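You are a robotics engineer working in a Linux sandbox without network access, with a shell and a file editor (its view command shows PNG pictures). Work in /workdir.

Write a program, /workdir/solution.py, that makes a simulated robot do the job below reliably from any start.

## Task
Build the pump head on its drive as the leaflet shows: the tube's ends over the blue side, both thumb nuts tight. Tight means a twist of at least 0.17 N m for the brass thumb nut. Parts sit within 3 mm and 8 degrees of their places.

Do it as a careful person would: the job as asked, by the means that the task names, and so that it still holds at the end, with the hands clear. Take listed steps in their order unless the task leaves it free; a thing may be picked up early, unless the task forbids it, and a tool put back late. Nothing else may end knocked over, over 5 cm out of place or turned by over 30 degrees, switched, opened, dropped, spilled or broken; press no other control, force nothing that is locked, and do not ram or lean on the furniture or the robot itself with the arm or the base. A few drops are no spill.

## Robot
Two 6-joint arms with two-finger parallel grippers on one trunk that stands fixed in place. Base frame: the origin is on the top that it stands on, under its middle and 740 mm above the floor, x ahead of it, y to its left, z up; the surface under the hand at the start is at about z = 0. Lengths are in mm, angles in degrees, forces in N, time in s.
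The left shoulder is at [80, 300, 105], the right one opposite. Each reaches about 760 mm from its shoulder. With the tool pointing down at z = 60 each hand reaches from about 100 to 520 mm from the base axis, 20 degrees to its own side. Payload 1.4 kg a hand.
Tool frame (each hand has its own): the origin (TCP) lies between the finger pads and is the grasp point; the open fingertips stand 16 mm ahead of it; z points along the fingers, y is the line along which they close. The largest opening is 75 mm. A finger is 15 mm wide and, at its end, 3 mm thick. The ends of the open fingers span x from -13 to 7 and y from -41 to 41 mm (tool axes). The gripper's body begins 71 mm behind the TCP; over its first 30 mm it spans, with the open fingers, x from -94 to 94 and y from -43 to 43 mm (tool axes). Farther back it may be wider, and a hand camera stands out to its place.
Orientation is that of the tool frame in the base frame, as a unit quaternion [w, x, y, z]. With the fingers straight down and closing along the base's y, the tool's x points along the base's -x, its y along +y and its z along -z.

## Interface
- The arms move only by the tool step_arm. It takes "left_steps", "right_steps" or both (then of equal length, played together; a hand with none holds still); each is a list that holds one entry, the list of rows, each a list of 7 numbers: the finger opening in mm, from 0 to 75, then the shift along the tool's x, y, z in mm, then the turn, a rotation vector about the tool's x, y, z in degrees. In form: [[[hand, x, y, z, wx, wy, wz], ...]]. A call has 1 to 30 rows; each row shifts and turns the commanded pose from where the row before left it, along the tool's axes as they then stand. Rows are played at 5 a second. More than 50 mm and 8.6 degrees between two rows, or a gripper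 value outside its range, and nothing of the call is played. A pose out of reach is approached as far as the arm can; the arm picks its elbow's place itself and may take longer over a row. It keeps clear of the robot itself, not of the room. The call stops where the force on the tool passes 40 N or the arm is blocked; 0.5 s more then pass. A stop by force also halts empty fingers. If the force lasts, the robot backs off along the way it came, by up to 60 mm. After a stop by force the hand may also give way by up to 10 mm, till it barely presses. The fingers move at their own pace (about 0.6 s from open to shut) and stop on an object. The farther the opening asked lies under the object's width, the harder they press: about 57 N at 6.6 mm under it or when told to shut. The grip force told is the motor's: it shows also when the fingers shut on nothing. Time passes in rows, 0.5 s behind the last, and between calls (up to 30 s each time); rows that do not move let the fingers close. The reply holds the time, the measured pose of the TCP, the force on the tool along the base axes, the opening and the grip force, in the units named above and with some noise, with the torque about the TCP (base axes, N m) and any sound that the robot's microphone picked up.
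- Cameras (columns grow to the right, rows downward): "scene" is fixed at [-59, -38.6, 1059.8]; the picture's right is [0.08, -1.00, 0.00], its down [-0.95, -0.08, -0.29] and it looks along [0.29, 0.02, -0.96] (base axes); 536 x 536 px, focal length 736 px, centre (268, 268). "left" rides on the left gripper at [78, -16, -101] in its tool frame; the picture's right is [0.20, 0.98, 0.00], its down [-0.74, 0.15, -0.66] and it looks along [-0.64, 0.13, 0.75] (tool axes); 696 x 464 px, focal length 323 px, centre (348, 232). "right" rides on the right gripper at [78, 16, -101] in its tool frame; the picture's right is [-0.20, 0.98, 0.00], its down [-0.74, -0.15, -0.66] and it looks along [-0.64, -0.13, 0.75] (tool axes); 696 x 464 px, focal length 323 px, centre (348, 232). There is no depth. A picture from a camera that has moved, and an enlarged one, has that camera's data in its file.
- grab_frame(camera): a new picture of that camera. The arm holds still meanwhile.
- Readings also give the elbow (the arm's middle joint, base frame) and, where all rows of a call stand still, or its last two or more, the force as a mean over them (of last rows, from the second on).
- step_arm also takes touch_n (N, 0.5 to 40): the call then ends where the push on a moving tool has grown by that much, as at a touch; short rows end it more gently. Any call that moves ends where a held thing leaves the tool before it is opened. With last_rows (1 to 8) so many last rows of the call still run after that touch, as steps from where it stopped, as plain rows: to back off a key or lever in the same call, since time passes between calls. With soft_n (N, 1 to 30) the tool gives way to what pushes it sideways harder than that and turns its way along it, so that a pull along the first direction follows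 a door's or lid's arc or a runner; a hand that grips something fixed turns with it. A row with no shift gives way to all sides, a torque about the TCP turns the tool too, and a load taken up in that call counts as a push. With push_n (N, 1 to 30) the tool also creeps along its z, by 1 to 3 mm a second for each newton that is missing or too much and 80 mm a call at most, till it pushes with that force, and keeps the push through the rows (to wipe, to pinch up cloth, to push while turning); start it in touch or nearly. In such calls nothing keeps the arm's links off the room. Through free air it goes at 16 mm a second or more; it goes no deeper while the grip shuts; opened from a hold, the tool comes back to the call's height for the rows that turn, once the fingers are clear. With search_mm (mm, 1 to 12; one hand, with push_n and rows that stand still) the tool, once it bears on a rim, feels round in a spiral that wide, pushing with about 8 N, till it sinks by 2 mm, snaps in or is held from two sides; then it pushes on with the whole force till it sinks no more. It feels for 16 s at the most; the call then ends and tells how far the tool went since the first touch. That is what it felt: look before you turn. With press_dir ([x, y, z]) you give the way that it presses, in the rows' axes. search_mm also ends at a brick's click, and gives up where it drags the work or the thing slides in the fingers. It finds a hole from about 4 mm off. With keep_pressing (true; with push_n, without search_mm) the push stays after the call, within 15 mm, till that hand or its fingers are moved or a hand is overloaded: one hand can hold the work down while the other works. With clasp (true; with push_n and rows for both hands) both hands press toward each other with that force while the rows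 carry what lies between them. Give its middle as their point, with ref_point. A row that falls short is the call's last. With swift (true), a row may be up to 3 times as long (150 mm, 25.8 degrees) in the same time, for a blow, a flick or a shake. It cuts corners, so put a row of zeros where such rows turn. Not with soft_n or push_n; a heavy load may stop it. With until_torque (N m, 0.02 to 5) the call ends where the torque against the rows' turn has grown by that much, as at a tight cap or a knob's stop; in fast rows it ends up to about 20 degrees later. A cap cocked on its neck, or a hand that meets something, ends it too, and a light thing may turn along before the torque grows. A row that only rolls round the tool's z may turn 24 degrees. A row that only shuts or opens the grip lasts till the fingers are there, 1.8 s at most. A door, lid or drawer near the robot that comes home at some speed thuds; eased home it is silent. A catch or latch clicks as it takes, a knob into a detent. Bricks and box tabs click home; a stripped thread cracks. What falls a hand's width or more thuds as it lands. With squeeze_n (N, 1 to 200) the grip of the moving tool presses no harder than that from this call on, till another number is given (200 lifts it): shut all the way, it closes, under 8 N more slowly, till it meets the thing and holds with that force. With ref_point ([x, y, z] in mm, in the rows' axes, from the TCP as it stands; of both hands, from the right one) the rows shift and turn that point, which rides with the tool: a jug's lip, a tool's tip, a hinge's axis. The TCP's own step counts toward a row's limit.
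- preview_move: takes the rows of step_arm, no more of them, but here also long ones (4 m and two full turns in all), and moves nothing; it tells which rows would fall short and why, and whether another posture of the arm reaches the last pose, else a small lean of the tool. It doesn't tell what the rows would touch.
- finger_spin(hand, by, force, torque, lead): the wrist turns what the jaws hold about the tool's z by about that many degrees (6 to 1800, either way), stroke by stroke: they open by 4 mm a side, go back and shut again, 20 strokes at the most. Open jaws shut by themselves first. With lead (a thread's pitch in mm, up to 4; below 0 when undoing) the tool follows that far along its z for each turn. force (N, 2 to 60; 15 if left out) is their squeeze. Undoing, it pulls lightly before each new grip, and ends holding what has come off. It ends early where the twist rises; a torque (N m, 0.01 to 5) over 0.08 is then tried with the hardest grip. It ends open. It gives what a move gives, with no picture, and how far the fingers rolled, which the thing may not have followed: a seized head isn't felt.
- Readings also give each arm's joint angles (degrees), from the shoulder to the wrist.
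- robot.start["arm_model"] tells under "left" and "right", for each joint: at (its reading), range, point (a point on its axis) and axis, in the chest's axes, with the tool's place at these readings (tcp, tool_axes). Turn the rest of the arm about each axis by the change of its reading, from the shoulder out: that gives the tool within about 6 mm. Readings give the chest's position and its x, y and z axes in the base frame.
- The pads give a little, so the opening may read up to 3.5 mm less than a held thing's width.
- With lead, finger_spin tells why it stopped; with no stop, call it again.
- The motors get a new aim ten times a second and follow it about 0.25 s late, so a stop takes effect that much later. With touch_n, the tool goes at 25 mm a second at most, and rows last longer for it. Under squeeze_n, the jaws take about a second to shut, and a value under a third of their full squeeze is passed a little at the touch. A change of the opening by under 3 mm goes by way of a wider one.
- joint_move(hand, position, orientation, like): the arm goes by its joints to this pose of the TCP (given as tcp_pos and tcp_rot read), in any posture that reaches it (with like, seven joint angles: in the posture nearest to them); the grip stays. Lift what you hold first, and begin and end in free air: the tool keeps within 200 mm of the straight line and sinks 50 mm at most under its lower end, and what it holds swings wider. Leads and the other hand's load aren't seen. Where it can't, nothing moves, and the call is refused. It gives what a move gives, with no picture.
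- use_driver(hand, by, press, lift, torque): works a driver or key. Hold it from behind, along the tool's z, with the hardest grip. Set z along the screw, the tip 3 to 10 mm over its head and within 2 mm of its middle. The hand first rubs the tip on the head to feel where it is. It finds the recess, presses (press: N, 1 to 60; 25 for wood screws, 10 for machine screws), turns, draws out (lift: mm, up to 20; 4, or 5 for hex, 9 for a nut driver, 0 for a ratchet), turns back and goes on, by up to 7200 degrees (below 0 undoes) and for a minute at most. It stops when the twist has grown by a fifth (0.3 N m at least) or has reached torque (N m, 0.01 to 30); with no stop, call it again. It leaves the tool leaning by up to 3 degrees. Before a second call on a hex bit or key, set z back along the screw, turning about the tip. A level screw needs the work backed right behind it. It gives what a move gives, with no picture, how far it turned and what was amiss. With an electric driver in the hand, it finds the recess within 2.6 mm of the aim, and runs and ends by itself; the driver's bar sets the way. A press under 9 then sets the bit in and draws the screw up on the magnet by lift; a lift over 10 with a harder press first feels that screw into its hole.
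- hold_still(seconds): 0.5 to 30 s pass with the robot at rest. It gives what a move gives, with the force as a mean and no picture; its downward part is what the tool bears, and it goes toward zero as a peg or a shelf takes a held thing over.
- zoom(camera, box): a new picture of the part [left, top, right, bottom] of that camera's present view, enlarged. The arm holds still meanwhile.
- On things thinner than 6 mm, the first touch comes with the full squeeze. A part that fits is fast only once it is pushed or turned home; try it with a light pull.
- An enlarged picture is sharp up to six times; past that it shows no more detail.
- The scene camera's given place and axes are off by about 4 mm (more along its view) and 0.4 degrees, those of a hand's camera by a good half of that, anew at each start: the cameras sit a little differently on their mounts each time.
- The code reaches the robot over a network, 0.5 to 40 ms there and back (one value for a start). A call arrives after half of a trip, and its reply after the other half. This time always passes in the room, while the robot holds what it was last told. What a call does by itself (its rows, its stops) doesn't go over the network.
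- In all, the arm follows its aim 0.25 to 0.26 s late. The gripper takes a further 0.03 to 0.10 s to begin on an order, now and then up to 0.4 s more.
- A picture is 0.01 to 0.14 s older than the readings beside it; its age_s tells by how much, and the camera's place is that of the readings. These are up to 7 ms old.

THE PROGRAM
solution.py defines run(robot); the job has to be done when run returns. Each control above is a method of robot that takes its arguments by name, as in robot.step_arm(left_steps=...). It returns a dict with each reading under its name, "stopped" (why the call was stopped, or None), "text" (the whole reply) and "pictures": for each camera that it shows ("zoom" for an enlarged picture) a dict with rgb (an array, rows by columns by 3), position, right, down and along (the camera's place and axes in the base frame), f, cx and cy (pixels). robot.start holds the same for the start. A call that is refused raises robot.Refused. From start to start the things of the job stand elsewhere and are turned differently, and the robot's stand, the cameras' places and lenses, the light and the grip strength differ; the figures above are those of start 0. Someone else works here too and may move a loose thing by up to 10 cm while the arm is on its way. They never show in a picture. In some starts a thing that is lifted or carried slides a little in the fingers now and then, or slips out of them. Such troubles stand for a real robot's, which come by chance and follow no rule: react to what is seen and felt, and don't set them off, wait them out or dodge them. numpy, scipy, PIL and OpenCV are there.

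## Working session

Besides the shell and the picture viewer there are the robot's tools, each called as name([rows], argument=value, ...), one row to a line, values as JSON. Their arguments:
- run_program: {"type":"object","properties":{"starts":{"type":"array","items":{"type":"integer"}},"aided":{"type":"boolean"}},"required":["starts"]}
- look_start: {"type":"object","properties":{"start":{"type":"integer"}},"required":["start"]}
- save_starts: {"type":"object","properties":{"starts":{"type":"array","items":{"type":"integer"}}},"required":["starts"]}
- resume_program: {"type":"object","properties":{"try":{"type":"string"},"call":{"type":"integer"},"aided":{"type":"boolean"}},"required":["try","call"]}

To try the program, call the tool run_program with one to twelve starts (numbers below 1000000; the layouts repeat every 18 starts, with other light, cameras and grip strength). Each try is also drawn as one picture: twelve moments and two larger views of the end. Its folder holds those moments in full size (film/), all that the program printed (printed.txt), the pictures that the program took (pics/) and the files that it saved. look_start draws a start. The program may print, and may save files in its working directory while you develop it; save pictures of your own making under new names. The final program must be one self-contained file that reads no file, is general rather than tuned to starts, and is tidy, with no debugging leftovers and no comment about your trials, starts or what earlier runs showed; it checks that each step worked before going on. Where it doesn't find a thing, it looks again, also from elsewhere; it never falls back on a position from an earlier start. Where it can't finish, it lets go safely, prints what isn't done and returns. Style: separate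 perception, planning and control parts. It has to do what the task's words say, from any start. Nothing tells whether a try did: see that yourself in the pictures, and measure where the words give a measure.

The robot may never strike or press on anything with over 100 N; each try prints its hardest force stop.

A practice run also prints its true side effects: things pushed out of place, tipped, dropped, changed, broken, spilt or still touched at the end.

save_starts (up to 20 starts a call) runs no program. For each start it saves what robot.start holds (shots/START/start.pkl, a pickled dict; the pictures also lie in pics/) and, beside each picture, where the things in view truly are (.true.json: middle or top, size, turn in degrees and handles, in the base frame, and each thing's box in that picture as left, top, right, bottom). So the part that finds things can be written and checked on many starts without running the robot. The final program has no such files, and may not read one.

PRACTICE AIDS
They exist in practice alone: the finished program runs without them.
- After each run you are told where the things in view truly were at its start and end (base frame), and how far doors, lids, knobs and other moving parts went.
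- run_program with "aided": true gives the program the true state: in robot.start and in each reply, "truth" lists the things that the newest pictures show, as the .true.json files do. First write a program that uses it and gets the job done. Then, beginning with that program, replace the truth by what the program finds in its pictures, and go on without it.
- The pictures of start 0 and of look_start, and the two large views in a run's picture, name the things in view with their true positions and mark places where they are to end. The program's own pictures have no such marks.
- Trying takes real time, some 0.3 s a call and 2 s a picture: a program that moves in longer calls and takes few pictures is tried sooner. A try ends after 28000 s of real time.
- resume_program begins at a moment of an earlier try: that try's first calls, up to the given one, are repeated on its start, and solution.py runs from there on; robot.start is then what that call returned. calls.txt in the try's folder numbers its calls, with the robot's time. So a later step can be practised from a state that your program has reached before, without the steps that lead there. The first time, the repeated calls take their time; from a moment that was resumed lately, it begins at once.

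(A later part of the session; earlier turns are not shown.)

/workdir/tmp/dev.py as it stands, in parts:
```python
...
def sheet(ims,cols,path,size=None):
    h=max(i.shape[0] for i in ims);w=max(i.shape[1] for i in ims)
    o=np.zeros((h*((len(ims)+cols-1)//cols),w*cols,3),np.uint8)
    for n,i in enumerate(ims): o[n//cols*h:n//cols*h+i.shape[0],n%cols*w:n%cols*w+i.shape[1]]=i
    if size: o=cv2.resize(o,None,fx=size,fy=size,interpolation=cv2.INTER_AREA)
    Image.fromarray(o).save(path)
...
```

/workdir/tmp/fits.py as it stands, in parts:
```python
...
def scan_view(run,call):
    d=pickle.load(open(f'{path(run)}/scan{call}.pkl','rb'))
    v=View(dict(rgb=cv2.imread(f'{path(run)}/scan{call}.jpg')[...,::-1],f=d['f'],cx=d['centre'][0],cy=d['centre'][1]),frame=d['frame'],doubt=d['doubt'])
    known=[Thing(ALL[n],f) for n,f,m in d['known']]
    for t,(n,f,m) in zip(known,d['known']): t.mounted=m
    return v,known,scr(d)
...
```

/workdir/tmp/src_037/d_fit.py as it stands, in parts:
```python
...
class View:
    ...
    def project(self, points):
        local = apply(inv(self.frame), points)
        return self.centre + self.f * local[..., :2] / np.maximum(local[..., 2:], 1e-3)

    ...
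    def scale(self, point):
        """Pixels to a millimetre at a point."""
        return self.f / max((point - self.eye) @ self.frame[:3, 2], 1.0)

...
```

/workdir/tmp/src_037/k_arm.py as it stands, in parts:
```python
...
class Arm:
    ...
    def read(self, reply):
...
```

run_program(starts=[102,103,104,105,106,107,108,109,110,111,112,113], aided=true)

```text
start 102: the program ran to its end; ended at 568 s after 424 calls; force stops 0; side effects: pump nut on the floor; picture: runs/037_start102/film.png
truly, at the start (base frame, mm): spare pump drive middle [391.0, 39.0, 53.0], turned 23.0 degrees; pump rotor middle [314.0, 424.0, 20.0], turned 96.0 degrees; pump roller middle [406.0, 184.0, 8.0], turned 101.0 degrees; pump roller middle [135.0, 207.0, 8.0], turned -8.0 degrees; pump roller middle [180.0, 147.0, 8.0], turned -111.0 degrees; roller keeper disc middle [367.0, 269.0, 18.0], turned -110.0 degrees; tube track middle [194.0, -212.0, 22.0], turned 177.0 degrees; pump head cover middle [182.0, 45.0, 12.0], turned 104.0 degrees; brass thumb nut middle [264.0, 158.0, 8.0], turned -67.0 degrees; brass thumb nut middle [204.0, -352.0, 8.0], turned 54.0 degrees; rotor parts board middle [335.0, 317.0, 8.0], turned -90.0 degrees; pump housing board middle [319.0, -191.0, 8.0], turned -94.0 degrees; white spill cloth middle [339.0, 558.0, 18.0], its own corners [[412.0, 577.0, 3.0], [294.0, 517.0, 3.0], [215.0, 623.0, 3.0], [455.0, 621.0, 3.0]], 45% lying open; yellow spill cloth middle [526.0, 534.0, 21.0], its own corners [[548.0, 569.0, 3.0], [513.0, 638.0, 14.0], [442.0, 504.0, 3.0], [577.0, 412.0, 3.0]], 36% lying open; pump leaflet middle [624.0, 97.0, 133.0], turned -91.0 degrees
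truly, at the end (base frame, mm): spare pump drive middle [391.0, 39.0, 53.0], turned 23.0 degrees; pump rotor middle [391.0, 39.0, 74.0], turned 24.0 degrees; pump roller middle [406.0, 184.0, 8.0], turned 101.0 degrees; pump roller middle [135.0, 207.0, 8.0], turned -8.0 degrees; pump roller middle [180.0, 147.0, 8.0], turned -111.0 degrees; roller keeper disc middle [367.0, 269.0, 18.0], turned -110.0 degrees; tube track middle [194.0, -212.0, 22.0], turned 177.0 degrees; pump head cover middle [182.0, 46.0, 12.0], turned 104.0 degrees; brass thumb nut middle [269.0, 117.0, 8.0], turned 46.0 degrees; rotor parts board middle [335.0, 317.0, 8.0], turned -90.0 degrees; pump housing board middle [319.0, -191.0, 8.0], turned -94.0 degrees; yellow spill cloth middle [526.0, 534.0, 21.0], its own corners [[548.0, 569.0, 3.0], [513.0, 638.0, 14.0], [442.0, 504.0, 3.0], [577.0, 412.0, 3.0]], 36% lying open
0 layout 12 step 0 nuts 3
72 HOLDS nut [268.5 161.9 26.8] y7.3 t1.2
76 DROPPED nut from [284. 140. 121.] [([314.0, 122.0, 13.0], 90), ([204.0, -352.0, 8.0], 0)]
132 HOLDS nut [116.8 -32.0 21.2] y166.7 t1.4
136 DROPPED nut from [338.  17. 125.] [([-505.0, -133.0, -727.0], 90), ([204.0, -352.0, 8.0], 0)]
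213 HOLDS nut [217.5 -351.3 29.8] y2.2 t1.7
217 DROPPED nut from [ 236. -317.  109.] [([296.0, -468.0, 8.0], 180)]
249 SETBACK in travel the right arm was stopped on its way: stopped in row 14 (right hand): the arm was blocked (forearm on something outside); the commanded pose is now the measured one
340 HOLDS nut [276.1 124.8 24.4] y-151.9 t2.1
365 DROPPED rotor from [370. 196. 128.] [([375.0, 198.0, 19.0], 7)]
365 SETBACK in insert dev drop
418 STEP DONE rotor
424 cpu 205 sim 568.0

start 103: the program ran to its end; ended at 629 s after 376 calls; force stops 0; side effects: none; picture: runs/037_start103/film.png
truly, at the start (base frame, mm): spare pump drive middle [325.0, 136.0, 53.0], turned -161.0 degrees; pump rotor middle [178.0, 220.0, 16.0], turned -60.0 degrees; pump roller middle [451.0, 265.0, 8.0], turned 172.0 degrees; pump roller middle [379.0, 278.0, 8.0], turned 92.0 degrees; pump roller middle [209.0, 358.0, 8.0], turned 151.0 degrees; roller keeper disc middle [367.0, 369.0, 18.0], turned -110.0 degrees; tube track middle [177.0, -60.0, 21.0], turned -115.0 degrees; pump head cover middle [400.0, -107.0, 28.0], turned 162.0 degrees; brass thumb nut middle [459.0, 70.0, 8.0], turned -130.0 degrees; rotor parts board middle [335.0, 417.0, 8.0], turned -90.0 degrees; pump leaflet middle [620.0, 195.0, 133.0], turned -93.0 degrees; pump housing board middle [318.0, -76.0, 8.0], turned -94.0 degrees; yellow spill cloth middle [526.0, 634.0, 21.0], its own corners [[548.0, 669.0, 3.0], [513.0, 738.0, 14.0], [442.0, 604.0, 3.0], [577.0, 512.0, 3.0]], 36% lying open; white spill cloth middle [339.0, 658.0, 18.0], its own corners [[412.0, 677.0, 3.0], [294.0, 617.0, 3.0], [215.0, 723.0, 3.0], [455.0, 721.0, 3.0]], 45% lying open
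truly, at the end (base frame, mm): spare pump drive middle [325.0, 136.0, 53.0], turned -161.0 degrees; pump rotor middle [324.0, 136.0, 74.0], turned -40.0 degrees; pump roller middle [401.0, 223.0, 8.0], turned 172.0 degrees; pump roller middle [441.0, 233.0, 9.0], turned 76.0 degrees; pump roller middle [307.0, 139.0, 74.0], turned 130.0 degrees; roller keeper disc middle [367.0, 369.0, 18.0], turned -110.0 degrees; tube track middle [177.0, -60.0, 21.0], turned -115.0 degrees; pump head cover middle [400.0, -107.0, 28.0], turned 162.0 degrees; rotor parts board middle [335.0, 417.0, 8.0], turned -90.0 degrees; pump housing board middle [318.0, -76.0, 8.0], turned -94.0 degrees; white spill cloth middle [339.0, 658.0, 18.0], its own corners [[412.0, 677.0, 3.0], [294.0, 617.0, 3.0], [215.0, 723.0, 3.0], [455.0, 721.0, 3.0]], 45% lying open; pump leaflet middle [620.0, 195.0, 133.0], turned -93.0 degrees
0 layout 13 step 1 nuts 2
57 HOLDS nut [119.0 153.6 29.3] y1.0 t0.8
61 DROPPED nut from [174. 148. 120.] [([459.0, 70.0, 8.0], 0), ([230.0, 77.0, 8.0], 0)]
99 HOLDS nut [223.0 83.3 24.7] y-3.6 t1.2
103 DROPPED nut from [229.  89.  98.] [([459.0, 70.0, 8.0], 0), ([200.0, 186.0, 8.0], 180)]
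130 SETBACK in see_loose the nut is not where it was
238 HOLDS nut [102.2 66.5 27.1] y-165.4 t0.7
298 DROPPED roller from [392. 224.  77.] [([401.0, 223.0, 8.0], 0), ([379.0, 278.0, 8.0], 0), ([209.0, 358.0, 8.0], 0)]
298 SETBACK in insert dev drop
325 DROPPED roller from [356. 256. 104.] [([401.0, 223.0, 8.0], 0), ([441.0, 233.0, 9.0], 90), ([209.0, 358.0, 8.0], 0)]
325 SETBACK in insert dev drop
370 STEP DONE rollers
376 cpu 243 sim 628.5

start 104: the program ran to its end; ended at 715 s after 483 calls; force stops 0; side effects: none; picture: runs/037_start104/film.png
truly, at the start (base frame, mm): spare pump drive middle [318.0, -134.0, 53.0], turned -154.0 degrees; pump rotor middle [459.0, 5.0, 16.0], turned -54.0 degrees; pump roller middle [86.0, 164.0, 8.0], turned -68.0 degrees; pump roller middle [164.0, -148.0, 8.0], turned -13.0 degrees; pump roller middle [414.0, 145.0, 9.0], turned -91.0 degrees; roller keeper disc middle [348.0, 62.0, 18.0], turned -110.0 degrees; tube track middle [276.0, -404.0, 23.0], turned -90.0 degrees; pump head cover middle [443.0, -429.0, 28.0], turned -36.0 degrees; brass thumb nut middle [97.0, -519.0, 8.0], turned 28.0 degrees; brass thumb nut middle [475.0, -198.0, 8.0], turned -46.0 degrees; white spill cloth middle [339.0, 358.0, 18.0], its own corners [[412.0, 377.0, 3.0], [294.0, 317.0, 3.0], [215.0, 423.0, 3.0], [455.0, 421.0, 3.0]], 45% lying open; yellow spill cloth middle [526.0, 334.0, 21.0], its own corners [[548.0, 369.0, 3.0], [513.0, 438.0, 14.0], [442.0, 304.0, 3.0], [577.0, 212.0, 3.0]], 36% lying open; pump housing board middle [337.0, -404.0, 8.0], turned -90.0 degrees; rotor parts board middle [317.0, 110.0, 8.0], turned -90.0 degrees; pump leaflet middle [613.0, -93.0, 133.0], turned -89.0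 degrees
truly, at the end (base frame, mm): spare pump drive middle [318.0, -134.0, 53.0], turned -154.0 degrees; pump rotor middle [318.0, -134.0, 74.0], turned -156.0 degrees; pump roller middle [300.0, -132.0, 74.0], turned -58.0 degrees; pump roller middle [329.0, -119.0, 74.0], turned -38.0 degrees; pump roller middle [107.0, 2.0, 8.0], turned 142.0 degrees; roller keeper disc middle [348.0, 62.0, 18.0], turned -110.0 degrees; tube track middle [276.0, -406.0, 23.0], turned -90.0 degrees; pump head cover middle [443.0, -429.0, 28.0], turned -36.0 degrees; brass thumb nut middle [176.0, 3.0, 8.0], turned 10.0 degrees; brass thumb nut middle [475.0, -198.0, 8.0], turned -46.0 degrees; white spill cloth middle [339.0, 358.0, 18.0], its own corners [[412.0, 377.0, 3.0], [294.0, 317.0, 3.0], [215.0, 423.0, 3.0], [455.0, 421.0, 3.0]], 45% lying open; pump housing board middle [337.0, -404.0, 8.0], turned -90.0 degrees; rotor parts board middle [317.0, 110.0, 8.0], turned -90.0 degrees; yellow spill cloth middle [526.0, 334.0, 21.0], its own corners [[548.0, 369.0, 3.0], [513.0, 438.0, 14.0], [442.0, 304.0, 3.0], [577.0, 212.0, 3.0]], 36% lying open
0 layout 14 step 2 nuts 2
68 HOLDS nut [85.2 -524.4 26.6] y11.8 t2.1
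72 DROPPED nut from [ 205. -356.   90.] [([190.0, -304.0, 8.0], 180), ([475.0, -198.0, 8.0], 0)]
153 HOLDS nut [190.5 -5.8 22.1] y51.6 t1.5
154 SETBACK in travel the right arm was stopped on its way: stopped in row 5 (right hand): the held thing left the tool; the commanded pose is now the measured one
242 HOLDS nut [225.4 -54.9 22.9] y-73.7 t1.6
336 DROPPED roller from [ 319. -132.  123.] [([263.0, -102.0, 67.0], 90), ([329.0, -119.0, 74.0], 0), ([414.0, 145.0, 9.0], 90)]
336 SETBACK in insert dev drop
407 SETBACK in see_held the roller is not in the hand as it should be
477 STEP DONE rollers
483 cpu 219 sim 714.7

start 105: the program ran to its end; ended at 511 s after 350 calls; force stops 0; side effects: none; picture: runs/037_start105/film.png
truly, at the start (base frame, mm): spare pump drive middle [202.0, -26.0, 53.0], turned 149.0 degrees; pump rotor middle [442.0, 77.0, 16.0], turned 171.0 degrees; pump roller middle [373.0, 303.0, 14.0], turned -121.0 degrees; pump roller middle [209.0, 111.0, 8.0], turned 108.0 degrees; pump roller middle [376.0, 359.0, 8.0], turned 101.0 degrees; roller keeper disc middle [367.0, 169.0, 18.0], turned -110.0 degrees; tube track middle [267.0, -294.0, 23.0], turned -88.0 degrees; pump head cover middle [390.0, -381.0, 20.0], turned -95.0 degrees; brass thumb nut middle [367.0, 21.0, 8.0], turned -155.0 degrees; brass thumb nut middle [394.0, -62.0, 8.0], turned 8.0 degrees; pump housing board middle [328.0, -291.0, 8.0], turned -88.0 degrees; rotor parts board middle [335.0, 217.0, 8.0], turned -90.0 degrees; white spill cloth middle [339.0, 458.0, 18.0], its own corners [[412.0, 477.0, 3.0], [294.0, 417.0, 3.0], [215.0, 523.0, 3.0], [455.0, 521.0, 3.0]], 45% lying open; yellow spill cloth middle [526.0, 434.0, 21.0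], its own corners [[548.0, 469.0, 3.0], [513.0, 538.0, 14.0], [442.0, 404.0, 3.0], [577.0, 312.0, 3.0]], 36% lying open; pump leaflet middle [609.0, -19.0, 133.0], turned -86.0 degrees
truly, at the end (base frame, mm): spare pump drive middle [202.0, -26.0, 53.0], turned 149.0 degrees; pump rotor middle [202.0, -27.0, 74.0], turned -91.0 degrees; pump roller middle [193.0, -42.0, 74.0], turned 69.0 degrees; pump roller middle [272.0, 15.0, 8.0], turned -93.0 degrees; pump roller middle [199.0, 128.0, 9.0], turned -177.0 degrees; roller keeper disc middle [367.0, 174.0, 18.0], turned -109.0 degrees; tube track middle [267.0, -294.0, 23.0], turned -88.0 degrees; pump head cover middle [390.0, -381.0, 20.0], turned -95.0 degrees; brass thumb nut middle [301.0, 57.0, 8.0], turned -72.0 degrees; brass thumb nut middle [394.0, -62.0, 8.0], turned 8.0 degrees; pump housing board middle [328.0, -291.0, 8.0], turned -88.0 degrees; white spill cloth middle [339.0, 458.0, 18.0], its own corners [[412.0, 477.0, 3.0], [294.0, 417.0, 3.0], [215.0, 523.0, 3.0], [455.0, 521.0, 3.0]], 45% lying open; rotor parts board middle [335.0, 222.0, 8.0], turned -89.0 degrees; yellow spill cloth middle [526.0, 434.0, 21.0], its own corners [[548.0, 469.0, 3.0], [513.0, 538.0, 14.0], [442.0, 404.0, 3.0], [577.0, 312.0, 3.0]], 36% lying open
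0 layout 15 step 1 nuts 2
51 HOLDS nut [327.2 43.6 30.4] y9.2 t0.5
55 DROPPED nut from [301.   9. 116.] [([452.0, 191.0, 8.0], 0), ([394.0, -62.0, 8.0], 0)]
97 HOLDS nut [459.0 169.0 22.0] y3.3 t2.4
101 DROPPED nut from [461. 164. 105.] [([489.0, 173.0, 10.0], 30), ([394.0, -62.0, 8.0], 0)]
208 HOLDS nut [65.4 -95.2 21.4] y-162.7 t0.8
270 DROPPED roller from [295. 151.  97.] [([373.0, 303.0, 14.0], 0), ([178.0, 91.0, 8.0], 0), ([199.0, 128.0, 9.0], 90)]
270 SETBACK in insert dev drop
298 DROPPED roller from [195.  72. 115.] [([373.0, 303.0, 14.0], 0), ([272.0, 15.0, 8.0], 0), ([199.0, 128.0, 9.0], 90)]
298 SETBACK in insert dev drop
344 STEP DONE rollers
350 cpu 178 sim 510.6

start 106: the program ran to its end; ended at 572 s after 438 calls; force stops 0; side effects: none; picture: runs/037_start106/film.png
truly, at the start (base frame, mm): spare pump drive middle [347.0, -172.0, 53.0], turned 24.0 degrees; pump rotor middle [471.0, 15.0, 16.0], turned -65.0 degrees; pump roller middle [158.0, 56.0, 8.0], turned -106.0 degrees; pump roller middle [501.0, 176.0, 8.0], turned 72.0 degrees; pump roller middle [117.0, -101.0, 8.0], turned -140.0 degrees; roller keeper disc middle [367.0, 69.0, 18.0], turned -110.0 degrees; tube track middle [198.0, -492.0, 21.0], turned 132.0 degrees; pump head cover middle [452.0, -474.0, 21.0], turned 130.0 degrees; brass thumb nut middle [200.0, -81.0, 8.0], turned -13.0 degrees; brass thumb nut middle [345.0, -407.0, 14.0], turned 108.0 degrees; white spill cloth middle [339.0, 358.0, 18.0], its own corners [[412.0, 377.0, 3.0], [294.0, 317.0, 3.0], [215.0, 423.0, 3.0], [455.0, 421.0, 3.0]], 45% lying open; yellow spill cloth middle [526.0, 334.0, 21.0], its own corners [[548.0, 369.0, 3.0], [513.0, 438.0, 14.0], [442.0, 304.0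, 3.0], [577.0, 212.0, 3.0]], 36% lying open; pump housing board middle [315.0, -402.0, 8.0], turned -92.0 degrees; rotor parts board middle [335.0, 117.0, 8.0], turned -90.0 degrees; pump leaflet middle [628.0, -109.0, 133.0], turned -92.0 degrees
truly, at the end (base frame, mm): spare pump drive middle [347.0, -172.0, 53.0], turned 24.0 degrees; pump rotor middle [347.0, -173.0, 74.0], turned -96.0 degrees; pump roller middle [340.0, -156.0, 74.0], turned -81.0 degrees; pump roller middle [365.0, -175.0, 74.0], turned -122.0 degrees; pump roller middle [337.0, -187.0, 74.0], turned 51.0 degrees; roller keeper disc middle [347.0, -173.0, 86.0], turned 144.0 degrees; tube track middle [350.0, -178.0, 75.0], turned 25.0 degrees; pump head cover middle [452.0, -474.0, 21.0], turned 130.0 degrees; brass thumb nut middle [181.0, -15.0, 8.0], turned 106.0 degrees; brass thumb nut middle [344.0, -395.0, 14.0], turned 116.0 degrees; white spill cloth middle [339.0, 358.0, 18.0], its own corners [[412.0, 377.0, 3.0], [294.0, 317.0, 3.0], [215.0, 423.0, 3.0], [455.0, 421.0, 3.0]], 45% lying open; pump housing board middle [315.0, -402.0, 8.0], turned -92.0 degrees; rotor parts board middle [335.0, 117.0, 8.0], turned -90.0 degrees; yellow spill cloth middle [526.0, 334.0, 21.0], its own corners [[548.0, 369.0, 3.0], [513.0, 438.0, 14.0], [442.0, 304.0, 3.0], [577.0, 212.0, 3.0]], 36% lying open; folded teal scrub top middle [169.0, 636.0, 29.0], turned -89.0 degrees; folded teal scrub top middle [186.0, 641.0, 9.0], turned -91.0 degrees
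0 layout 16 step 5 nuts 1
45 HOLDS nut [197.2 -86.0 25.7] y6.9 t1.5
49 DROPPED nut from [ 230. -112.   97.] [([243.0, 5.0, 13.0], 90)]
109 HOLDS nut [112.1 82.8 22.7] y150.4 t1.0
332 DROPPED track from [ 206. -460.   98.] [([263.0, -498.0, 21.0], 4)]
332 SETBACK in insert dev drop
365 SETBACK in travel the right arm was stopped on its way: stopped in row 11 (right hand): the held thing left the tool; the commanded pose is now the measured one
432 STEP DONE track
438 cpu 114 sim 571.7

start 107: the program ran to its end; ended at 863 s after 589 calls; force stops 0; side effects: none; picture: runs/037_start107/film.png
truly, at the start (base frame, mm): spare pump drive middle [233.0, -216.0, 53.0], turned 166.0 degrees; pump rotor middle [289.0, 154.0, 22.0], turned -19.0 degrees; pump roller middle [148.0, -110.0, 8.0], turned -133.0 degrees; pump roller middle [80.0, -139.0, 8.0], turned -37.0 degrees; pump roller middle [47.0, -83.0, 8.0], turned -137.0 degrees; roller keeper disc middle [317.0, 19.0, 18.0], turned -110.0 degrees; tube track middle [369.0, -451.0, 23.0], turned 136.0 degrees; pump head cover middle [91.0, -460.0, 12.0], turned -111.0 degrees; brass thumb nut middle [368.0, -193.0, 8.0], turned 122.0 degrees; brass thumb nut middle [352.0, -336.0, 14.0], turned -172.0 degrees; yellow spill cloth middle [476.0, 284.0, 21.0], its own corners [[498.0, 319.0, 3.0], [463.0, 388.0, 14.0], [392.0, 254.0, 3.0], [527.0, 162.0, 3.0]], 36% lying open; white spill cloth middle [289.0, 308.0, 18.0], its own corners [[362.0, 327.0, 3.0], [244.0, 267.0, 3.0], [165.0, 373.0, 3.0], [405.0, 371.0, 3.0]], 45% lying open; pump housing board middle [291.0, -429.0, 8.0], turned -87.0 degrees; pump leaflet middle [582.0, -160.0, 133.0], turned -91.0 degrees; rotor parts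 board middle [285.0, 67.0, 8.0], turned -90.0 degrees
truly, at the end (base frame, mm): spare pump drive middle [233.0, -216.0, 53.0], turned 166.0 degrees; pump rotor middle [234.0, -215.0, 74.0], turned 166.0 degrees; pump roller middle [229.0, -233.0, 74.0], turned 55.0 degrees; pump roller middle [220.0, -203.0, 74.0], turned 78.0 degrees; roller keeper disc middle [233.0, -215.0, 86.0], turned -74.0 degrees; tube track middle [235.0, -209.0, 75.0], turned 166.0 degrees; pump head cover middle [234.0, -215.0, 104.0], turned -14.0 degrees; brass thumb nut middle [368.0, -193.0, 8.0], turned 122.0 degrees; brass thumb nut middle [287.0, -81.0, 8.0], turned -80.0 degrees; white spill cloth middle [289.0, 308.0, 18.0], its own corners [[362.0, 327.0, 3.0], [244.0, 267.0, 3.0], [165.0, 373.0, 3.0], [405.0, 371.0, 3.0]], 45% lying open; pump housing board middle [291.0, -429.0, 8.0], turned -87.0 degrees; yellow spill cloth middle [476.0, 284.0, 21.0], its own corners [[498.0, 319.0, 3.0], [463.0, 388.0, 14.0], [392.0, 254.0, 3.0], [527.0, 162.0, 3.0]], 36% lying open; rotor parts board middle [287.0, 69.0, 8.0], turned -91.0 degrees; pump leaflet middle [582.0, -160.0, 133.0], turned -91.0 degrees
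0 layout 17 step 6 nuts 1
48 HOLDS nut [331.0 -340.4 21.5] y-7.5 t1.8
52 DROPPED nut from [ 305. -296.   75.] [([368.0, -193.0, 8.0], 0), ([268.0, -319.0, 13.0], 90)]
83 SETBACK in see_loose the nut is not where it was
116 SETBACK in settle the right arm has met something
132 SETBACK in see_loose the nut is not where it was
204 HOLDS nut [117.0 -4.0 21.7] y-147.3 t1.5
294 SETBACK in enter the rotor does not go onto its seat
536 DROPPED cover from [ 117. -406.   78.] [([128.0, -426.0, 15.0], 4)]
536 SETBACK in insert dev drop
584 STEP DONE cover
589 cpu 267 sim 862.7

start 108: the program ran to its end; ended at 317 s after 214 calls; force stops 0; side effects: none; picture: runs/037_start108/film.png
truly, at the start (base frame, mm): spare pump drive middle [244.0, 62.0, 53.0], turned -18.0 degrees; pump rotor middle [189.0, 279.0, 19.0], turned -38.0 degrees; pump roller middle [102.0, 37.0, 8.0], turned -170.0 degrees; pump roller middle [416.0, 263.0, 8.0], turned 169.0 degrees; pump roller middle [413.0, 85.0, 8.0], turned -126.0 degrees; roller keeper disc middle [322.0, 226.0, 18.0], turned -109.0 degrees; tube track middle [201.0, -152.0, 23.0], turned -135.0 degrees; pump head cover middle [341.0, -248.0, 28.0], turned -99.0 degrees; brass thumb nut middle [402.0, -63.0, 8.0], turned 148.0 degrees; brass thumb nut middle [464.0, -249.0, 8.0], turned -98.0 degrees; rotor parts board middle [290.0, 274.0, 8.0], turned -89.0 degrees; pump housing board middle [269.0, -237.0, 8.0], turned -99.0 degrees; yellow spill cloth middle [476.0, 484.0, 21.0], its own corners [[498.0, 519.0, 3.0], [463.0, 588.0, 14.0], [392.0, 454.0, 3.0], [527.0, 362.0, 3.0]], 36% lying open; white spill cloth middle [289.0, 508.0, 18.0], its own corners [[362.0, 527.0, 3.0], [244.0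, 467.0, 3.0], [165.0, 573.0, 3.0], [405.0, 571.0, 3.0]], 45% lying open; pump leaflet middle [558.0, 44.0, 133.0], turned -95.0 degrees
truly, at the end (base frame, mm): spare pump drive middle [244.0, 62.0, 53.0], turned -18.0 degrees; pump rotor middle [245.0, 62.0, 74.0], turned -137.0 degrees; pump roller middle [102.0, 37.0, 8.0], turned -170.0 degrees; pump roller middle [416.0, 263.0, 8.0], turned 169.0 degrees; pump roller middle [413.0, 85.0, 8.0], turned -126.0 degrees; roller keeper disc middle [322.0, 226.0, 18.0], turned -109.0 degrees; tube track middle [201.0, -152.0, 23.0], turned -135.0 degrees; pump head cover middle [341.0, -248.0, 28.0], turned -99.0 degrees; brass thumb nut middle [121.0, -36.0, 8.0], turned -141.0 degrees; brass thumb nut middle [464.0, -249.0, 8.0], turned -98.0 degrees; rotor parts board middle [290.0, 274.0, 8.0], turned -89.0 degrees; pump housing board middle [269.0, -237.0, 8.0], turned -99.0 degrees; white spill cloth middle [289.0, 508.0, 18.0], its own corners [[362.0, 527.0, 3.0], [244.0, 467.0, 3.0], [165.0, 573.0, 3.0], [405.0, 571.0, 3.0]], 45% lying open; yellow spill cloth middle [476.0, 484.0, 21.0], its own corners [[498.0, 519.0, 3.0], [463.0, 588.0, 14.0], [392.0, 454.0, 3.0], [527.0, 362.0, 3.0]], 36% lying open; pump leaflet middle [558.0, 44.0, 133.0], turned -95.0 degrees
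0 layout 0 step 0 nuts 3
30 HOLDS nut [395.8 -68.3 34.3] y6.6 t0.4
34 DROPPED nut from [335. -28. 110.] [([338.0, -20.0, 8.0], 0), ([464.0, -249.0, 8.0], 0)]
68 HOLDS nut [298.4 -103.9 31.4] y6.6 t0.7
72 DROPPED nut from [206.  80. 126.] [([207.0, 88.0, 66.0], 0), ([464.0, -249.0, 8.0], 0)]
99 HOLDS nut [201.7 79.3 109.8] y8.3 t0.8
103 DROPPED nut from [202.  79.  94.] [([206.0, 91.0, 66.0], 0), ([464.0, -249.0, 8.0], 0)]
129 HOLDS nut [202.9 82.3 110.1] y8.9 t1.2
152 DROPPED rotor from [199. 204.  94.] [([173.0, 209.0, 16.0], 0)]
152 SETBACK in insert dev drop
208 STEP DONE rotor
214 cpu 107 sim 316.8

start 109: the program ran to its end; ended at 496 s after 349 calls; force stops 0; side effects: none; picture: runs/037_start109/film.png
truly, at the start (base frame, mm): spare pump drive middle [261.0, -36.0, 53.0], turned -77.0 degrees; pump rotor middle [148.0, 262.0, 16.0], turned 6.0 degrees; pump roller middle [142.0, -82.0, 8.0], turned -27.0 degrees; pump roller middle [147.0, 35.0, 8.0], turned 170.0 degrees; pump roller middle [404.0, -49.0, 8.0], turned -108.0 degrees; roller keeper disc middle [320.0, 153.0, 18.0], turned -119.0 degrees; tube track middle [228.0, -274.0, 23.0], turned -89.0 degrees; pump head cover middle [397.0, -327.0, 25.0], turned -127.0 degrees; brass thumb nut middle [113.0, -203.0, 8.0], turned -135.0 degrees; brass thumb nut middle [219.0, -436.0, 8.0], turned -140.0 degrees; pump housing board middle [289.0, -273.0, 8.0], turned -89.0 degrees; rotor parts board middle [296.0, 206.0, 8.0], turned -99.0 degrees; yellow spill cloth middle [476.0, 434.0, 21.0], its own corners [[498.0, 469.0, 3.0], [463.0, 538.0, 14.0], [392.0, 404.0, 3.0], [527.0, 312.0, 3.0]], 36% lying open; white spill cloth middle [289.0, 458.0, 18.0], its own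 corners [[362.0, 477.0, 3.0], [244.0, 417.0, 3.0], [165.0, 523.0, 3.0], [405.0, 521.0, 3.0]], 45% lying open; pump leaflet middle [555.0, -16.0, 133.0], turned -94.0 degrees
truly, at the end (base frame, mm): spare pump drive middle [261.0, -36.0, 53.0], turned -77.0 degrees; pump rotor middle [262.0, -36.0, 74.0], turned 43.0 degrees; pump roller middle [249.0, -23.0, 74.0], turned -25.0 degrees; pump roller middle [145.0, 37.0, 8.0], turned 169.0 degrees; pump roller middle [389.0, -71.0, 9.0], turned -146.0 degrees; roller keeper disc middle [320.0, 153.0, 18.0], turned -119.0 degrees; tube track middle [228.0, -274.0, 23.0], turned -89.0 degrees; pump head cover middle [397.0, -327.0, 25.0], turned -127.0 degrees; brass thumb nut middle [86.0, 73.0, 8.0], turned -114.0 degrees; pump housing board middle [289.0, -273.0, 8.0], turned -89.0 degrees; white spill cloth middle [289.0, 458.0, 18.0], its own corners [[362.0, 477.0, 3.0], [244.0, 417.0, 3.0], [165.0, 523.0, 3.0], [405.0, 521.0, 3.0]], 45% lying open; rotor parts board middle [296.0, 206.0, 8.0], turned -99.0 degrees; yellow spill cloth middle [476.0, 434.0, 21.0], its own corners [[498.0, 469.0, 3.0], [463.0, 538.0, 14.0], [392.0, 404.0, 3.0], [527.0, 312.0, 3.0]], 36% lying open
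0 layout 1 step 1 nuts 2
43 HOLDS nut [111.3 -203.6 30.0] y11.5 t1.0
47 DROPPED nut from [ 156. -144.  125.] [([190.0, -90.0, 13.0], 90)]
110 HOLDS nut [73.0 -99.0 28.5] y-178.8 t0.0
114 DROPPED nut from [158. -44.  89.] [([173.0, -23.0, 8.0], 0)]
182 HOLDS nut [70.1 -100.1 26.0] y105.2 t0.1
266 DROPPED roller from [149.  46. 119.] [([142.0, -82.0, 8.0], 0), ([145.0, 37.0, 8.0], 0), ([404.0, -49.0, 8.0], 0)]
266 SETBACK in insert dev drop
294 DROPPED roller from [368. -56. 112.] [([142.0, -82.0, 8.0], 0), ([145.0, 37.0, 8.0], 0), ([389.0, -71.0, 9.0], 90)]
294 SETBACK in insert dev drop
343 STEP DONE rollers
349 cpu 134 sim 496.3

start 110: the program ran to its end; ended at 626 s after 478 calls; force stops 0; side effects: none; picture: runs/037_start110/film.png
truly, at the start (base frame, mm): spare pump drive middle [343.0, 147.0, 53.0], turned 155.0 degrees; pump rotor middle [171.0, 398.0, 16.0], turned -36.0 degrees; pump roller middle [414.0, 316.0, 8.0], turned 89.0 degrees; pump roller middle [396.0, 269.0, 8.0], turned 172.0 degrees; pump roller middle [173.0, 191.0, 8.0], turned 171.0 degrees; roller keeper disc middle [317.0, 319.0, 18.0], turned -110.0 degrees; tube track middle [-11.0, -119.0, 17.0], turned -71.0 degrees; pump head cover middle [282.0, -1.0, 15.0], turned 2.0 degrees; brass thumb nut middle [325.0, -282.0, 8.0], turned -90.0 degrees; brass thumb nut middle [339.0, -223.0, 14.0], turned 31.0 degrees; rotor parts board middle [285.0, 367.0, 8.0], turned -90.0 degrees; pump housing board middle [290.0, -129.0, 8.0], turned -83.0 degrees; pump leaflet middle [574.0, 135.0, 133.0], turned -87.0 degrees; yellow spill cloth middle [476.0, 584.0, 21.0], its own corners [[498.0, 619.0, 3.0], [463.0, 688.0, 14.0], [392.0, 554.0, 3.0], [527.0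, 462.0, 3.0]], 36% lying open
truly, at the end (base frame, mm): spare pump drive middle [343.0, 147.0, 53.0], turned 155.0 degrees; pump rotor middle [343.0, 148.0, 74.0], turned 37.0 degrees; pump roller middle [336.0, 132.0, 74.0], turned -73.0 degrees; pump roller middle [347.0, 161.0, 75.0], turned -131.0 degrees; pump roller middle [361.0, 150.0, 74.0], turned 13.0 degrees; roller keeper disc middle [317.0, 319.0, 18.0], turned -110.0 degrees; tube track middle [-11.0, -119.0, 17.0], turned -71.0 degrees; pump head cover middle [282.0, -1.0, 15.0], turned 2.0 degrees; brass thumb nut middle [146.0, 70.0, 8.0], turned -83.0 degrees; brass thumb nut middle [339.0, -223.0, 14.0], turned 31.0 degrees; rotor parts board middle [285.0, 367.0, 8.0], turned -90.0 degrees; pump housing board middle [290.0, -129.0, 8.0], turned -83.0 degrees; pump leaflet middle [574.0, 135.0, 133.0], turned -87.0 degrees; yellow spill cloth middle [476.0, 584.0, 21.0], its own corners [[498.0, 619.0, 3.0], [463.0, 688.0, 14.0], [392.0, 554.0, 3.0], [527.0, 462.0, 3.0]], 36% lying open
0 layout 2 step 2 nuts 2
96 HOLDS nut [171.9 44.7 26.5] y74.5 t0.8
100 DROPPED nut from [198.  47.  68.] [([198.0, -16.0, 13.0], 90), ([339.0, -223.0, 14.0], 0)]
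174 HOLDS nut [113.0 -74.5 21.7] y-147.9 t1.0
178 DROPPED nut from [209. -16. 103.] [([223.0, -78.0, 14.0], 0), ([339.0, -223.0, 14.0], 0)]
215 HOLDS nut [230.7 -82.5 20.4] y5.3 t1.5
329 DROPPED roller from [371. 158. 128.] [([335.0, 131.0, 74.0], 0), ([349.0, 160.0, 75.0], 90), ([173.0, 191.0, 8.0], 0)]
329 SETBACK in insert dev drop
377 SETBACK in insert the roller does not sit right
424 SETBACK in see_placed the roller is not where it was
472 STEP DONE rollers
478 cpu 192 sim 625.8

start 111: the program ran to its end; ended at 592 s after 411 calls; force stops 0; side effects: none; picture: runs/037_start111/film.png
truly, at the start (base frame, mm): spare pump drive middle [310.0, 82.0, 53.0], turned -86.0 degrees; pump rotor middle [238.0, 332.0, 20.0], turned 0.0 degrees; pump roller middle [193.0, 141.0, 8.0], turned -20.0 degrees; pump roller middle [469.0, 138.0, 8.0], turned -70.0 degrees; pump roller middle [142.0, 210.0, 8.0], turned -1.0 degrees; roller keeper disc middle [360.0, 253.0, 18.0], turned -108.0 degrees; tube track middle [140.0, 30.0, 17.0], turned 51.0 degrees; pump head cover middle [437.0, 16.0, 12.0], turned -96.0 degrees; brass thumb nut middle [429.0, -296.0, 14.0], turned -108.0 degrees; brass thumb nut middle [312.0, -261.0, 14.0], turned -132.0 degrees; rotor parts board middle [327.0, 300.0, 8.0], turned -88.0 degrees; pump housing board middle [343.0, -204.0, 8.0], turned -86.0 degrees; white spill cloth middle [339.0, 558.0, 18.0], its own corners [[412.0, 577.0, 3.0], [294.0, 517.0, 3.0], [215.0, 623.0, 3.0], [455.0, 621.0, 3.0]], 45% lying open; yellow spill cloth middle [526.0, 534.0, 21.0], its own corners [[548.0, 569.0, 3.0], [513.0, 638.0, 14.0], [442.0, 504.0, 3.0], [577.0, 412.0, 3.0]], 36% lying open; pump leaflet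 middle [616.0, 97.0, 133.0], turned -94.0 degrees
truly, at the end (base frame, mm): spare pump drive middle [310.0, 82.0, 53.0], turned -86.0 degrees; pump rotor middle [310.0, 82.0, 74.0], turned -87.0 degrees; pump roller middle [234.0, 117.0, 9.0], turned -145.0 degrees; pump roller middle [328.0, 83.0, 74.0], turned -1.0 degrees; roller keeper disc middle [360.0, 253.0, 18.0], turned -108.0 degrees; tube track middle [118.0, 67.0, 17.0], turned 23.0 degrees; pump head cover middle [437.0, 16.0, 12.0], turned -96.0 degrees; brass thumb nut middle [429.0, -296.0, 14.0], turned -108.0 degrees; brass thumb nut middle [208.0, -52.0, 8.0], turned 160.0 degrees; rotor parts board middle [327.0, 300.0, 8.0], turned -88.0 degrees; pump housing board middle [343.0, -204.0, 8.0], turned -86.0 degrees; white spill cloth middle [339.0, 558.0, 18.0], its own corners [[412.0, 577.0, 3.0], [294.0, 517.0, 3.0], [215.0, 623.0, 3.0], [455.0, 621.0, 3.0]], 45% lying open; yellow spill cloth middle [526.0, 534.0, 21.0], its own corners [[548.0, 569.0, 3.0], [513.0, 638.0, 14.0], [442.0, 504.0, 3.0], [577.0, 412.0, 3.0]], 36% lying open
0 layout 3 step 1 nuts 2
32 HOLDS nut [313.1 -265.6 26.6] y-4.2 t1.4
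36 DROPPED nut from [ 311. -256.   82.] [([429.0, -296.0, 14.0], 0), ([278.0, -370.0, 8.0], 180)]
124 HOLDS nut [83.3 -74.5 19.8] y162.9 t1.3
128 DROPPED nut from [152. -16.  78.] [([429.0, -296.0, 14.0], 0), ([184.0, 26.0, 8.0], 0)]
203 SETBACK in see_loose the nut is not where it was
267 HOLDS nut [182.6 19.8 21.4] y11.9 t4.8
330 DROPPED roller from [206. 136.  90.] [([234.0, 117.0, 9.0], 90), ([469.0, 138.0, 8.0], 0)]
330 SETBACK in insert dev drop
359 DROPPED roller from [406. 101.  88.] [([234.0, 117.0, 9.0], 90), ([385.0, 16.0, 9.0], 90)]
359 SETBACK in insert dev drop
405 STEP DONE rollers
411 cpu 204 sim 592.2

start 112: the program ran to its end; ended at 620 s after 640 calls; force stops 0; side effects: none; picture: runs/037_start112/film.png
truly, at the start (base frame, mm): spare pump drive middle [183.0, -136.0, 53.0], turned -155.0 degrees; pump rotor middle [202.0, 65.0, 16.0], turned 100.0 degrees; pump roller middle [470.0, 181.0, 8.0], turned -59.0 degrees; pump roller middle [336.0, -172.0, 8.0], turned 120.0 degrees; pump roller middle [64.0, 50.0, 8.0], turned -20.0 degrees; roller keeper disc middle [342.0, 58.0, 18.0], turned -112.0 degrees; tube track middle [84.0, -534.0, 17.0], turned 17.0 degrees; pump head cover middle [394.0, -472.0, 18.0], turned -8.0 degrees; brass thumb nut middle [347.0, -93.0, 8.0], turned 137.0 degrees; brass thumb nut middle [178.0, -314.0, 8.0], turned 163.0 degrees; white spill cloth middle [339.0, 358.0, 18.0], its own corners [[412.0, 377.0, 3.0], [294.0, 317.0, 3.0], [215.0, 423.0, 3.0], [455.0, 421.0, 3.0]], 45% lying open; pump housing board middle [349.0, -394.0, 8.0], turned -81.0 degrees; yellow spill cloth middle [526.0, 334.0, 21.0], its own corners [[548.0, 369.0, 3.0], [513.0, 438.0, 14.0], [442.0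, 304.0, 3.0], [577.0, 212.0, 3.0]], 36% lying open; rotor parts board middle [312.0, 107.0, 8.0], turned -92.0 degrees; pump leaflet middle [627.0, -115.0, 133.0], turned -88.0 degrees; folded teal scrub top middle [169.0, 636.0, 29.0], turned -89.0 degrees
truly, at the end (base frame, mm): spare pump drive middle [183.0, -136.0, 53.0], turned -155.0 degrees; pump rotor middle [183.0, -137.0, 74.0], turned -34.0 degrees; pump roller middle [192.0, -122.0, 74.0], turned -131.0 degrees; pump roller middle [165.0, -136.0, 74.0], turned 124.0 degrees; roller keeper disc middle [183.0, -137.0, 86.0], turned -154.0 degrees; tube track middle [84.0, -534.0, 17.0], turned 17.0 degrees; pump head cover middle [394.0, -472.0, 18.0], turned -8.0 degrees; brass thumb nut middle [347.0, -93.0, 8.0], turned 137.0 degrees; brass thumb nut middle [137.0, 88.0, 8.0], turned -95.0 degrees; white spill cloth middle [339.0, 358.0, 18.0], its own corners [[412.0, 377.0, 3.0], [294.0, 317.0, 3.0], [215.0, 423.0, 3.0], [455.0, 421.0, 3.0]], 45% lying open; rotor parts board middle [312.0, 107.0, 8.0], turned -92.0 degrees; pump housing board middle [349.0, -394.0, 8.0], turned -81.0 degrees; yellow spill cloth middle [526.0, 334.0, 21.0], its own corners [[548.0, 369.0, 3.0], [513.0, 438.0, 14.0], [442.0, 304.0, 3.0], [577.0, 212.0, 3.0]], 36% lying open; folded teal scrub top middle [169.0, 636.0, 29.0], turned -89.0 degrees; folded teal scrub top middle [186.0, 641.0, 9.0], turned -91.0 degrees
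0 layout 4 step 5 nuts 1
72 HOLDS nut [177.4 -312.8 30.3] y2.0 t2.0
76 DROPPED nut from [ 184. -306.  108.] [([299.0, -403.0, 14.0], 0)]
116 HOLDS nut [302.1 -394.4 27.0] y5.5 t2.6
380 SETBACK in plan no track can be found
445 SETBACK in plan no track can be found
510 SETBACK in plan no track can be found
575 SETBACK in plan no track can be found
640 SETBACK in plan no track can be found
640 ^^^^^^^
  File "solution.py", line 2330, in mount
    self.fetch(seat).insert(seat)
    ~~~~~~~~~~^^^^^^
  File "solution.py", line 2321, in fetch
    worker, part, place = self.plan(seat)
                          ~~~~~~~~~^^^^^^
  File "solution.py", line 2496, in g
    try: r=f(s,*a,**k)
           ~^^^^^^^^^^
  File "solution.py", line 2297, in plan
    plan = self.cheapest(seat)
  File "solution.py", line 2280, in cheapest
    parts = self.find(seat.model)
  File "solution.py", line 2228, in find
    raise Setback(f"no {model.name} can be found")
<run_path>.Setback: no track can be found

640 cpu 194 sim 617.6

start 113: the program ran to its end; ended at 643 s after 475 calls; force stops 0; side effects: none; picture: runs/037_start113/film.png
truly, at the start (base frame, mm): spare pump drive middle [299.0, 66.0, 53.0], turned 99.0 degrees; pump rotor middle [195.0, 257.0, 16.0], turned 126.0 degrees; pump roller middle [140.0, 159.0, 8.0], turned -64.0 degrees; pump roller middle [206.0, 387.0, 8.0], turned 114.0 degrees; pump roller middle [198.0, 21.0, 8.0], turned 18.0 degrees; roller keeper disc middle [370.0, 262.0, 18.0], turned -107.0 degrees; tube track middle [284.0, -177.0, 23.0], turned -80.0 degrees; pump head cover middle [443.0, -250.0, 20.0], turned -93.0 degrees; brass thumb nut middle [287.0, -348.0, 8.0], turned -60.0 degrees; brass thumb nut middle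 [112.0, -183.0, 8.0], turned -102.0 degrees; rotor parts board middle [336.0, 309.0, 8.0], turned -87.0 degrees; pump housing board middle [345.0, -166.0, 8.0], turned -80.0 degrees; white spill cloth middle [339.0, 558.0, 18.0], its own corners [[412.0, 577.0, 3.0], [294.0, 517.0, 3.0], [215.0, 623.0, 3.0], [455.0, 621.0, 3.0]], 45% lying open; yellow spill cloth middle [526.0, 534.0, 21.0], its own corners [[548.0, 569.0, 3.0], [513.0, 638.0, 14.0], [442.0, 504.0, 3.0], [577.0, 412.0, 3.0]], 36% lying open; pump leaflet middle [623.0, 81.0, 133.0], turned -89.0 degrees
truly, at the end (base frame, mm): spare pump drive middle [299.0, 66.0, 53.0], turned 99.0 degrees; pump rotor middle [299.0, 66.0, 74.0], turned 99.0 degrees; pump roller middle [282.0, 63.0, 74.0], turned 142.0 degrees; pump roller middle [310.0, 52.0, 74.0], turned 28.0 degrees; roller keeper disc middle [300.0, 66.0, 86.0], turned -141.0 degrees; tube track middle [305.0, 67.0, 75.0], turned 99.0 degrees; pump head cover middle [299.0, 66.0, 104.0], turned -81.0 degrees; brass thumb nut middle [287.0, -348.0, 8.0], turned -60.0 degrees; brass thumb nut middle [154.0, 80.0, 8.0], turned 178.0 degrees; rotor parts board middle [336.0, 309.0, 8.0], turned -87.0 degrees; pump housing board middle [345.0, -166.0, 8.0], turned -80.0 degrees; white spill cloth middle [339.0, 558.0, 18.0], its own corners [[412.0, 577.0, 3.0], [294.0, 517.0, 3.0], [215.0, 623.0, 3.0], [455.0, 621.0, 3.0]], 45% lying open; yellow spill cloth middle [526.0, 534.0, 21.0], its own corners [[548.0, 569.0, 3.0], [513.0, 638.0, 14.0], [442.0, 504.0, 3.0], [577.0, 412.0, 3.0]], 36% lying open
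0 layout 5 step 6 nuts 1
38 HOLDS nut [117.7 -189.1 29.6] y8.2 t0.8
42 DROPPED nut from [ 196. -111.  115.] [([287.0, -348.0, 8.0], 0), ([420.0, -37.0, 8.0], 180)]
130 HOLDS nut [111.0 1.5 26.1] y-164.5 t1.0
341 SETBACK in see_held the track is not in the hand as it should be
415 DROPPED cover from [ 416. -180.   69.] [([411.0, -184.0, 28.0], 0)]
415 SETBACK in insert dev drop
470 STEP DONE cover
475 cpu 150 sim 643.3
```

```bash
cd /workdir; grep -E "examine track|scan from|SETBACK" runs/037_start112/trace.txt | cut -c1-200 | head -60; grep -E "examine track" runs/035_start76/trace.txt runs/036_start94/trace.txt | cut -c1-150|head
```

```text
  12     3s     scan from [-361.  740.  989.] cpu 33 ((leaflet[633.3 -125.1 2.1] y-89.4 t0.6 drive[181.5 -137.5 2.2] y-155.0 t0.4 housing board[349.2 -400.4 -1.8] y-81.4 t0.5 nut[175.3 -315.5 0.9] y0.
  19    37s     scan from [263. -86. 278.] cpu 5 ((disc[341.5 46.5 11.7] y6.4 t1.4 roller[60.2 48.8 2.0] y0.0 t1.3 roller[468.0 161.9 -2.0] y0.0 t2.8 rotor[200.5 58.6 0.4] y99.0 t1.7) ())
  25    45s     scan from [148. -73. 274.] cpu 3 ((rotor board[308.8 92.8 5.3] y-94.0 t2.9 nut[340.3 -103.9 -2.4] y-6.1 t0.9) ())
  33    54s     scan from [261. 344. 268.] cpu 0 (() ())
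  40    60s     scan from [ 234. -138.  272.] cpu 1 (() ())
  47    66s     scan from [192. 250. 270.] cpu 1 (() ())
  53    70s     scan from [232. 139. 269.] cpu 3 (() ())
  88   115s     scan from [ 226. -132.  274.] cpu 2 (() ())
  98   115s     scan from [-361.  740.  989.] cpu 3 ((nut[300.5 -413.2 0.9] y1.8 t1.4) ())
 328   406s       scan from [-361.  740.  989.] cpu 2 (() ())
 334   412s       scan from [335.   6. 277.] cpu 0 (() ())
 341   420s       scan from [ 284. -225.  278.] cpu 0 (() ())
 351   420s       scan from [-361.  740.  989.] cpu 2 (() ())
 358   428s       scan from [146.  79. 267.] cpu 2 (() ())
 368   428s       scan from [-361.  740.  989.] cpu 2 (() ())
 374   436s       scan from [288. 217. 269.] cpu 0 (() ())
 380   438s       scan from [193. 242. 270.] cpu 0 (() ())
 380   438s     SETBACK in plan no track can be found
 396   444s       scan from [-361.  740.  989.] cpu 2 (() ())
 402   453s       scan from [260. -89. 286.] cpu 0 (() ())
 408   456s       scan from [146. -79. 279.] cpu 0 (() ())
 415   463s       scan from [288. 219. 267.] cpu 0 (() ())
 422   468s       scan from [ 224. -141.  276.] cpu 1 (() ())
 429   474s       scan from [147.  79. 268.] cpu 1 (() ())
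 435   477s       scan from [189. 244. 269.] cpu 1 (() ())
 445   477s       scan from [-361.  740.  989.] cpu 2 (() ())
 445   477s     SETBACK in plan no track can be found
 461   487s       scan from [-361.  740.  989.] cpu 2 (() ())
 467   496s       scan from [260. -90. 288.] cpu 0 (() ())
 473   500s       scan from [145. -80. 280.] cpu 1 (() ())
 480   506s       scan from [287. 220. 268.] cpu 1 (() ())
 487   511s       scan from [ 225. -141.  275.] cpu 2 (() ())
 494   518s       scan from [234. 136. 267.] cpu 4 (() ())
 500   525s       scan from [191. 244. 268.] cpu 2 (() ())
 510   525s       scan from [-361.  740.  989.] cpu 2 (() ())
 510   525s     SETBACK in plan no track can be found
 526   535s       scan from [-361.  740.  989.] cpu 2 (() ())
 532   545s       scan from [260. -90. 287.] cpu 0 (() ())
 538   548s       scan from [145. -79. 280.] cpu 0 (() ())
 545   554s       scan from [287. 220. 267.] cpu 0 (() ())
 552   559s       scan from [ 225. -140.  276.] cpu 2 (() ())
 559   565s       scan from [233. 137. 268.] cpu 4 (() ())
 565   572s       scan from [190. 244. 269.] cpu 2 (() ())
 575   572s       scan from [-361.  740.  989.] cpu 2 (() ())
 575   572s     SETBACK in plan no track can be found
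 591   583s       scan from [-361.  740.  989.] cpu 2 (() ())
 597   592s       scan from [260. -90. 287.] cpu 0 (() ())
 603   595s       scan from [146. -80. 280.] cpu 1 (() ())
 610   602s       scan from [287. 220. 268.] cpu 0 (() ())
 617   606s       scan from [ 225. -139.  276.] cpu 1 (() ())
 624   612s       scan from [233. 136. 268.] cpu 3 (() ())
 630   618s       scan from [190. 244. 269.] cpu 1 (() ())
 640   618s       scan from [-361.  740.  989.] cpu 2 (() ())
 640   618s     SETBACK in plan no track can be found
runs/035_start76/trace.txt:  12     3s       examine track s0.92 v1.0 [81.4 -534.6 2.1] y17.1 t1.0
runs/036_start94/trace.txt:  12     3s       examine track s0.92 v1.0 [88.3 -526.9 1.0] y17.3 t0.8
runs/036_start94/trace.txt: 500   728s           examine track s0.57 v0.9 [224.3 -157.9 76.6] y-155.4 t38.2
```

```bash
cd /workdir; export OMP_NUM_THREADS=1 OPENBLAS_NUM_THREADS=1; cat > tmp/d2.py <<'EOF'
import sys;sys.argv=sys.argv[:1]
exec(open('/workdir/tmp/fits.py').read())
ims=[]
for c in (12,341,88):
    v,known,S=scan_view('037_start112',c)
    im=np.clip(v.rgb,0,255).astype(np.uint8).copy()
    p=v.project(np.array([84,-534,17.]));cv2.circle(im,tuple(int(x) for x in p),int(60*v.scale(np.array([84,-534,17.]))),(255,0,0),3)
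    print(c,p,v.size)
    ims.append(cv2.resize(im,None,fx=700/im.shape[0],fy=700/im.shape[0],interpolation=cv2.INTER_AREA))
sheet(ims[:2],2,'tmp/a.png',0.8)
EOF
python3 tmp/d2.py; grep -E "travel" runs/037_start112/trace.txt | sed -n '1,8p' | cut -c1-150
```

```text
12 [1115.28  716.33] [1608 1608]
341 [-1.93e+08 -2.18e+08] [1392  928]
88 [-28.92 438.76] [1392  928]
  13    37s     r travel -> q [ 65.  19.  69.  85.  90. -55.] at [244.   6. 182.]
  20    45s     r travel -> q [65. 20. 68. 85. 90. -0.] at [203.   6. 179.]
  26    52s     r travel -> q [ -8. -27.  99.  82.  90.   0.] at [ 235. -325.  237.]
  27    54s     l travel -> q [ 15.  -0.  95.  85.  90. -55.] at [304. 271. 167.]
  34    58s     l travel -> q [ -8. -28. 100.  82.  90.  -1.] at [234. 326. 236.]
  35    60s     r travel -> q [15. -0. 95. 85. 90. 55.] at [ 285. -204.  167.]
  41    64s     r travel -> q [ -7. -28.  99.  83.  91.   1.] at [ 234. -323.  238.]
  42    66s     l travel -> q [15. -1. 96. 85. 90. -0.] at [275. 242. 167.]
```

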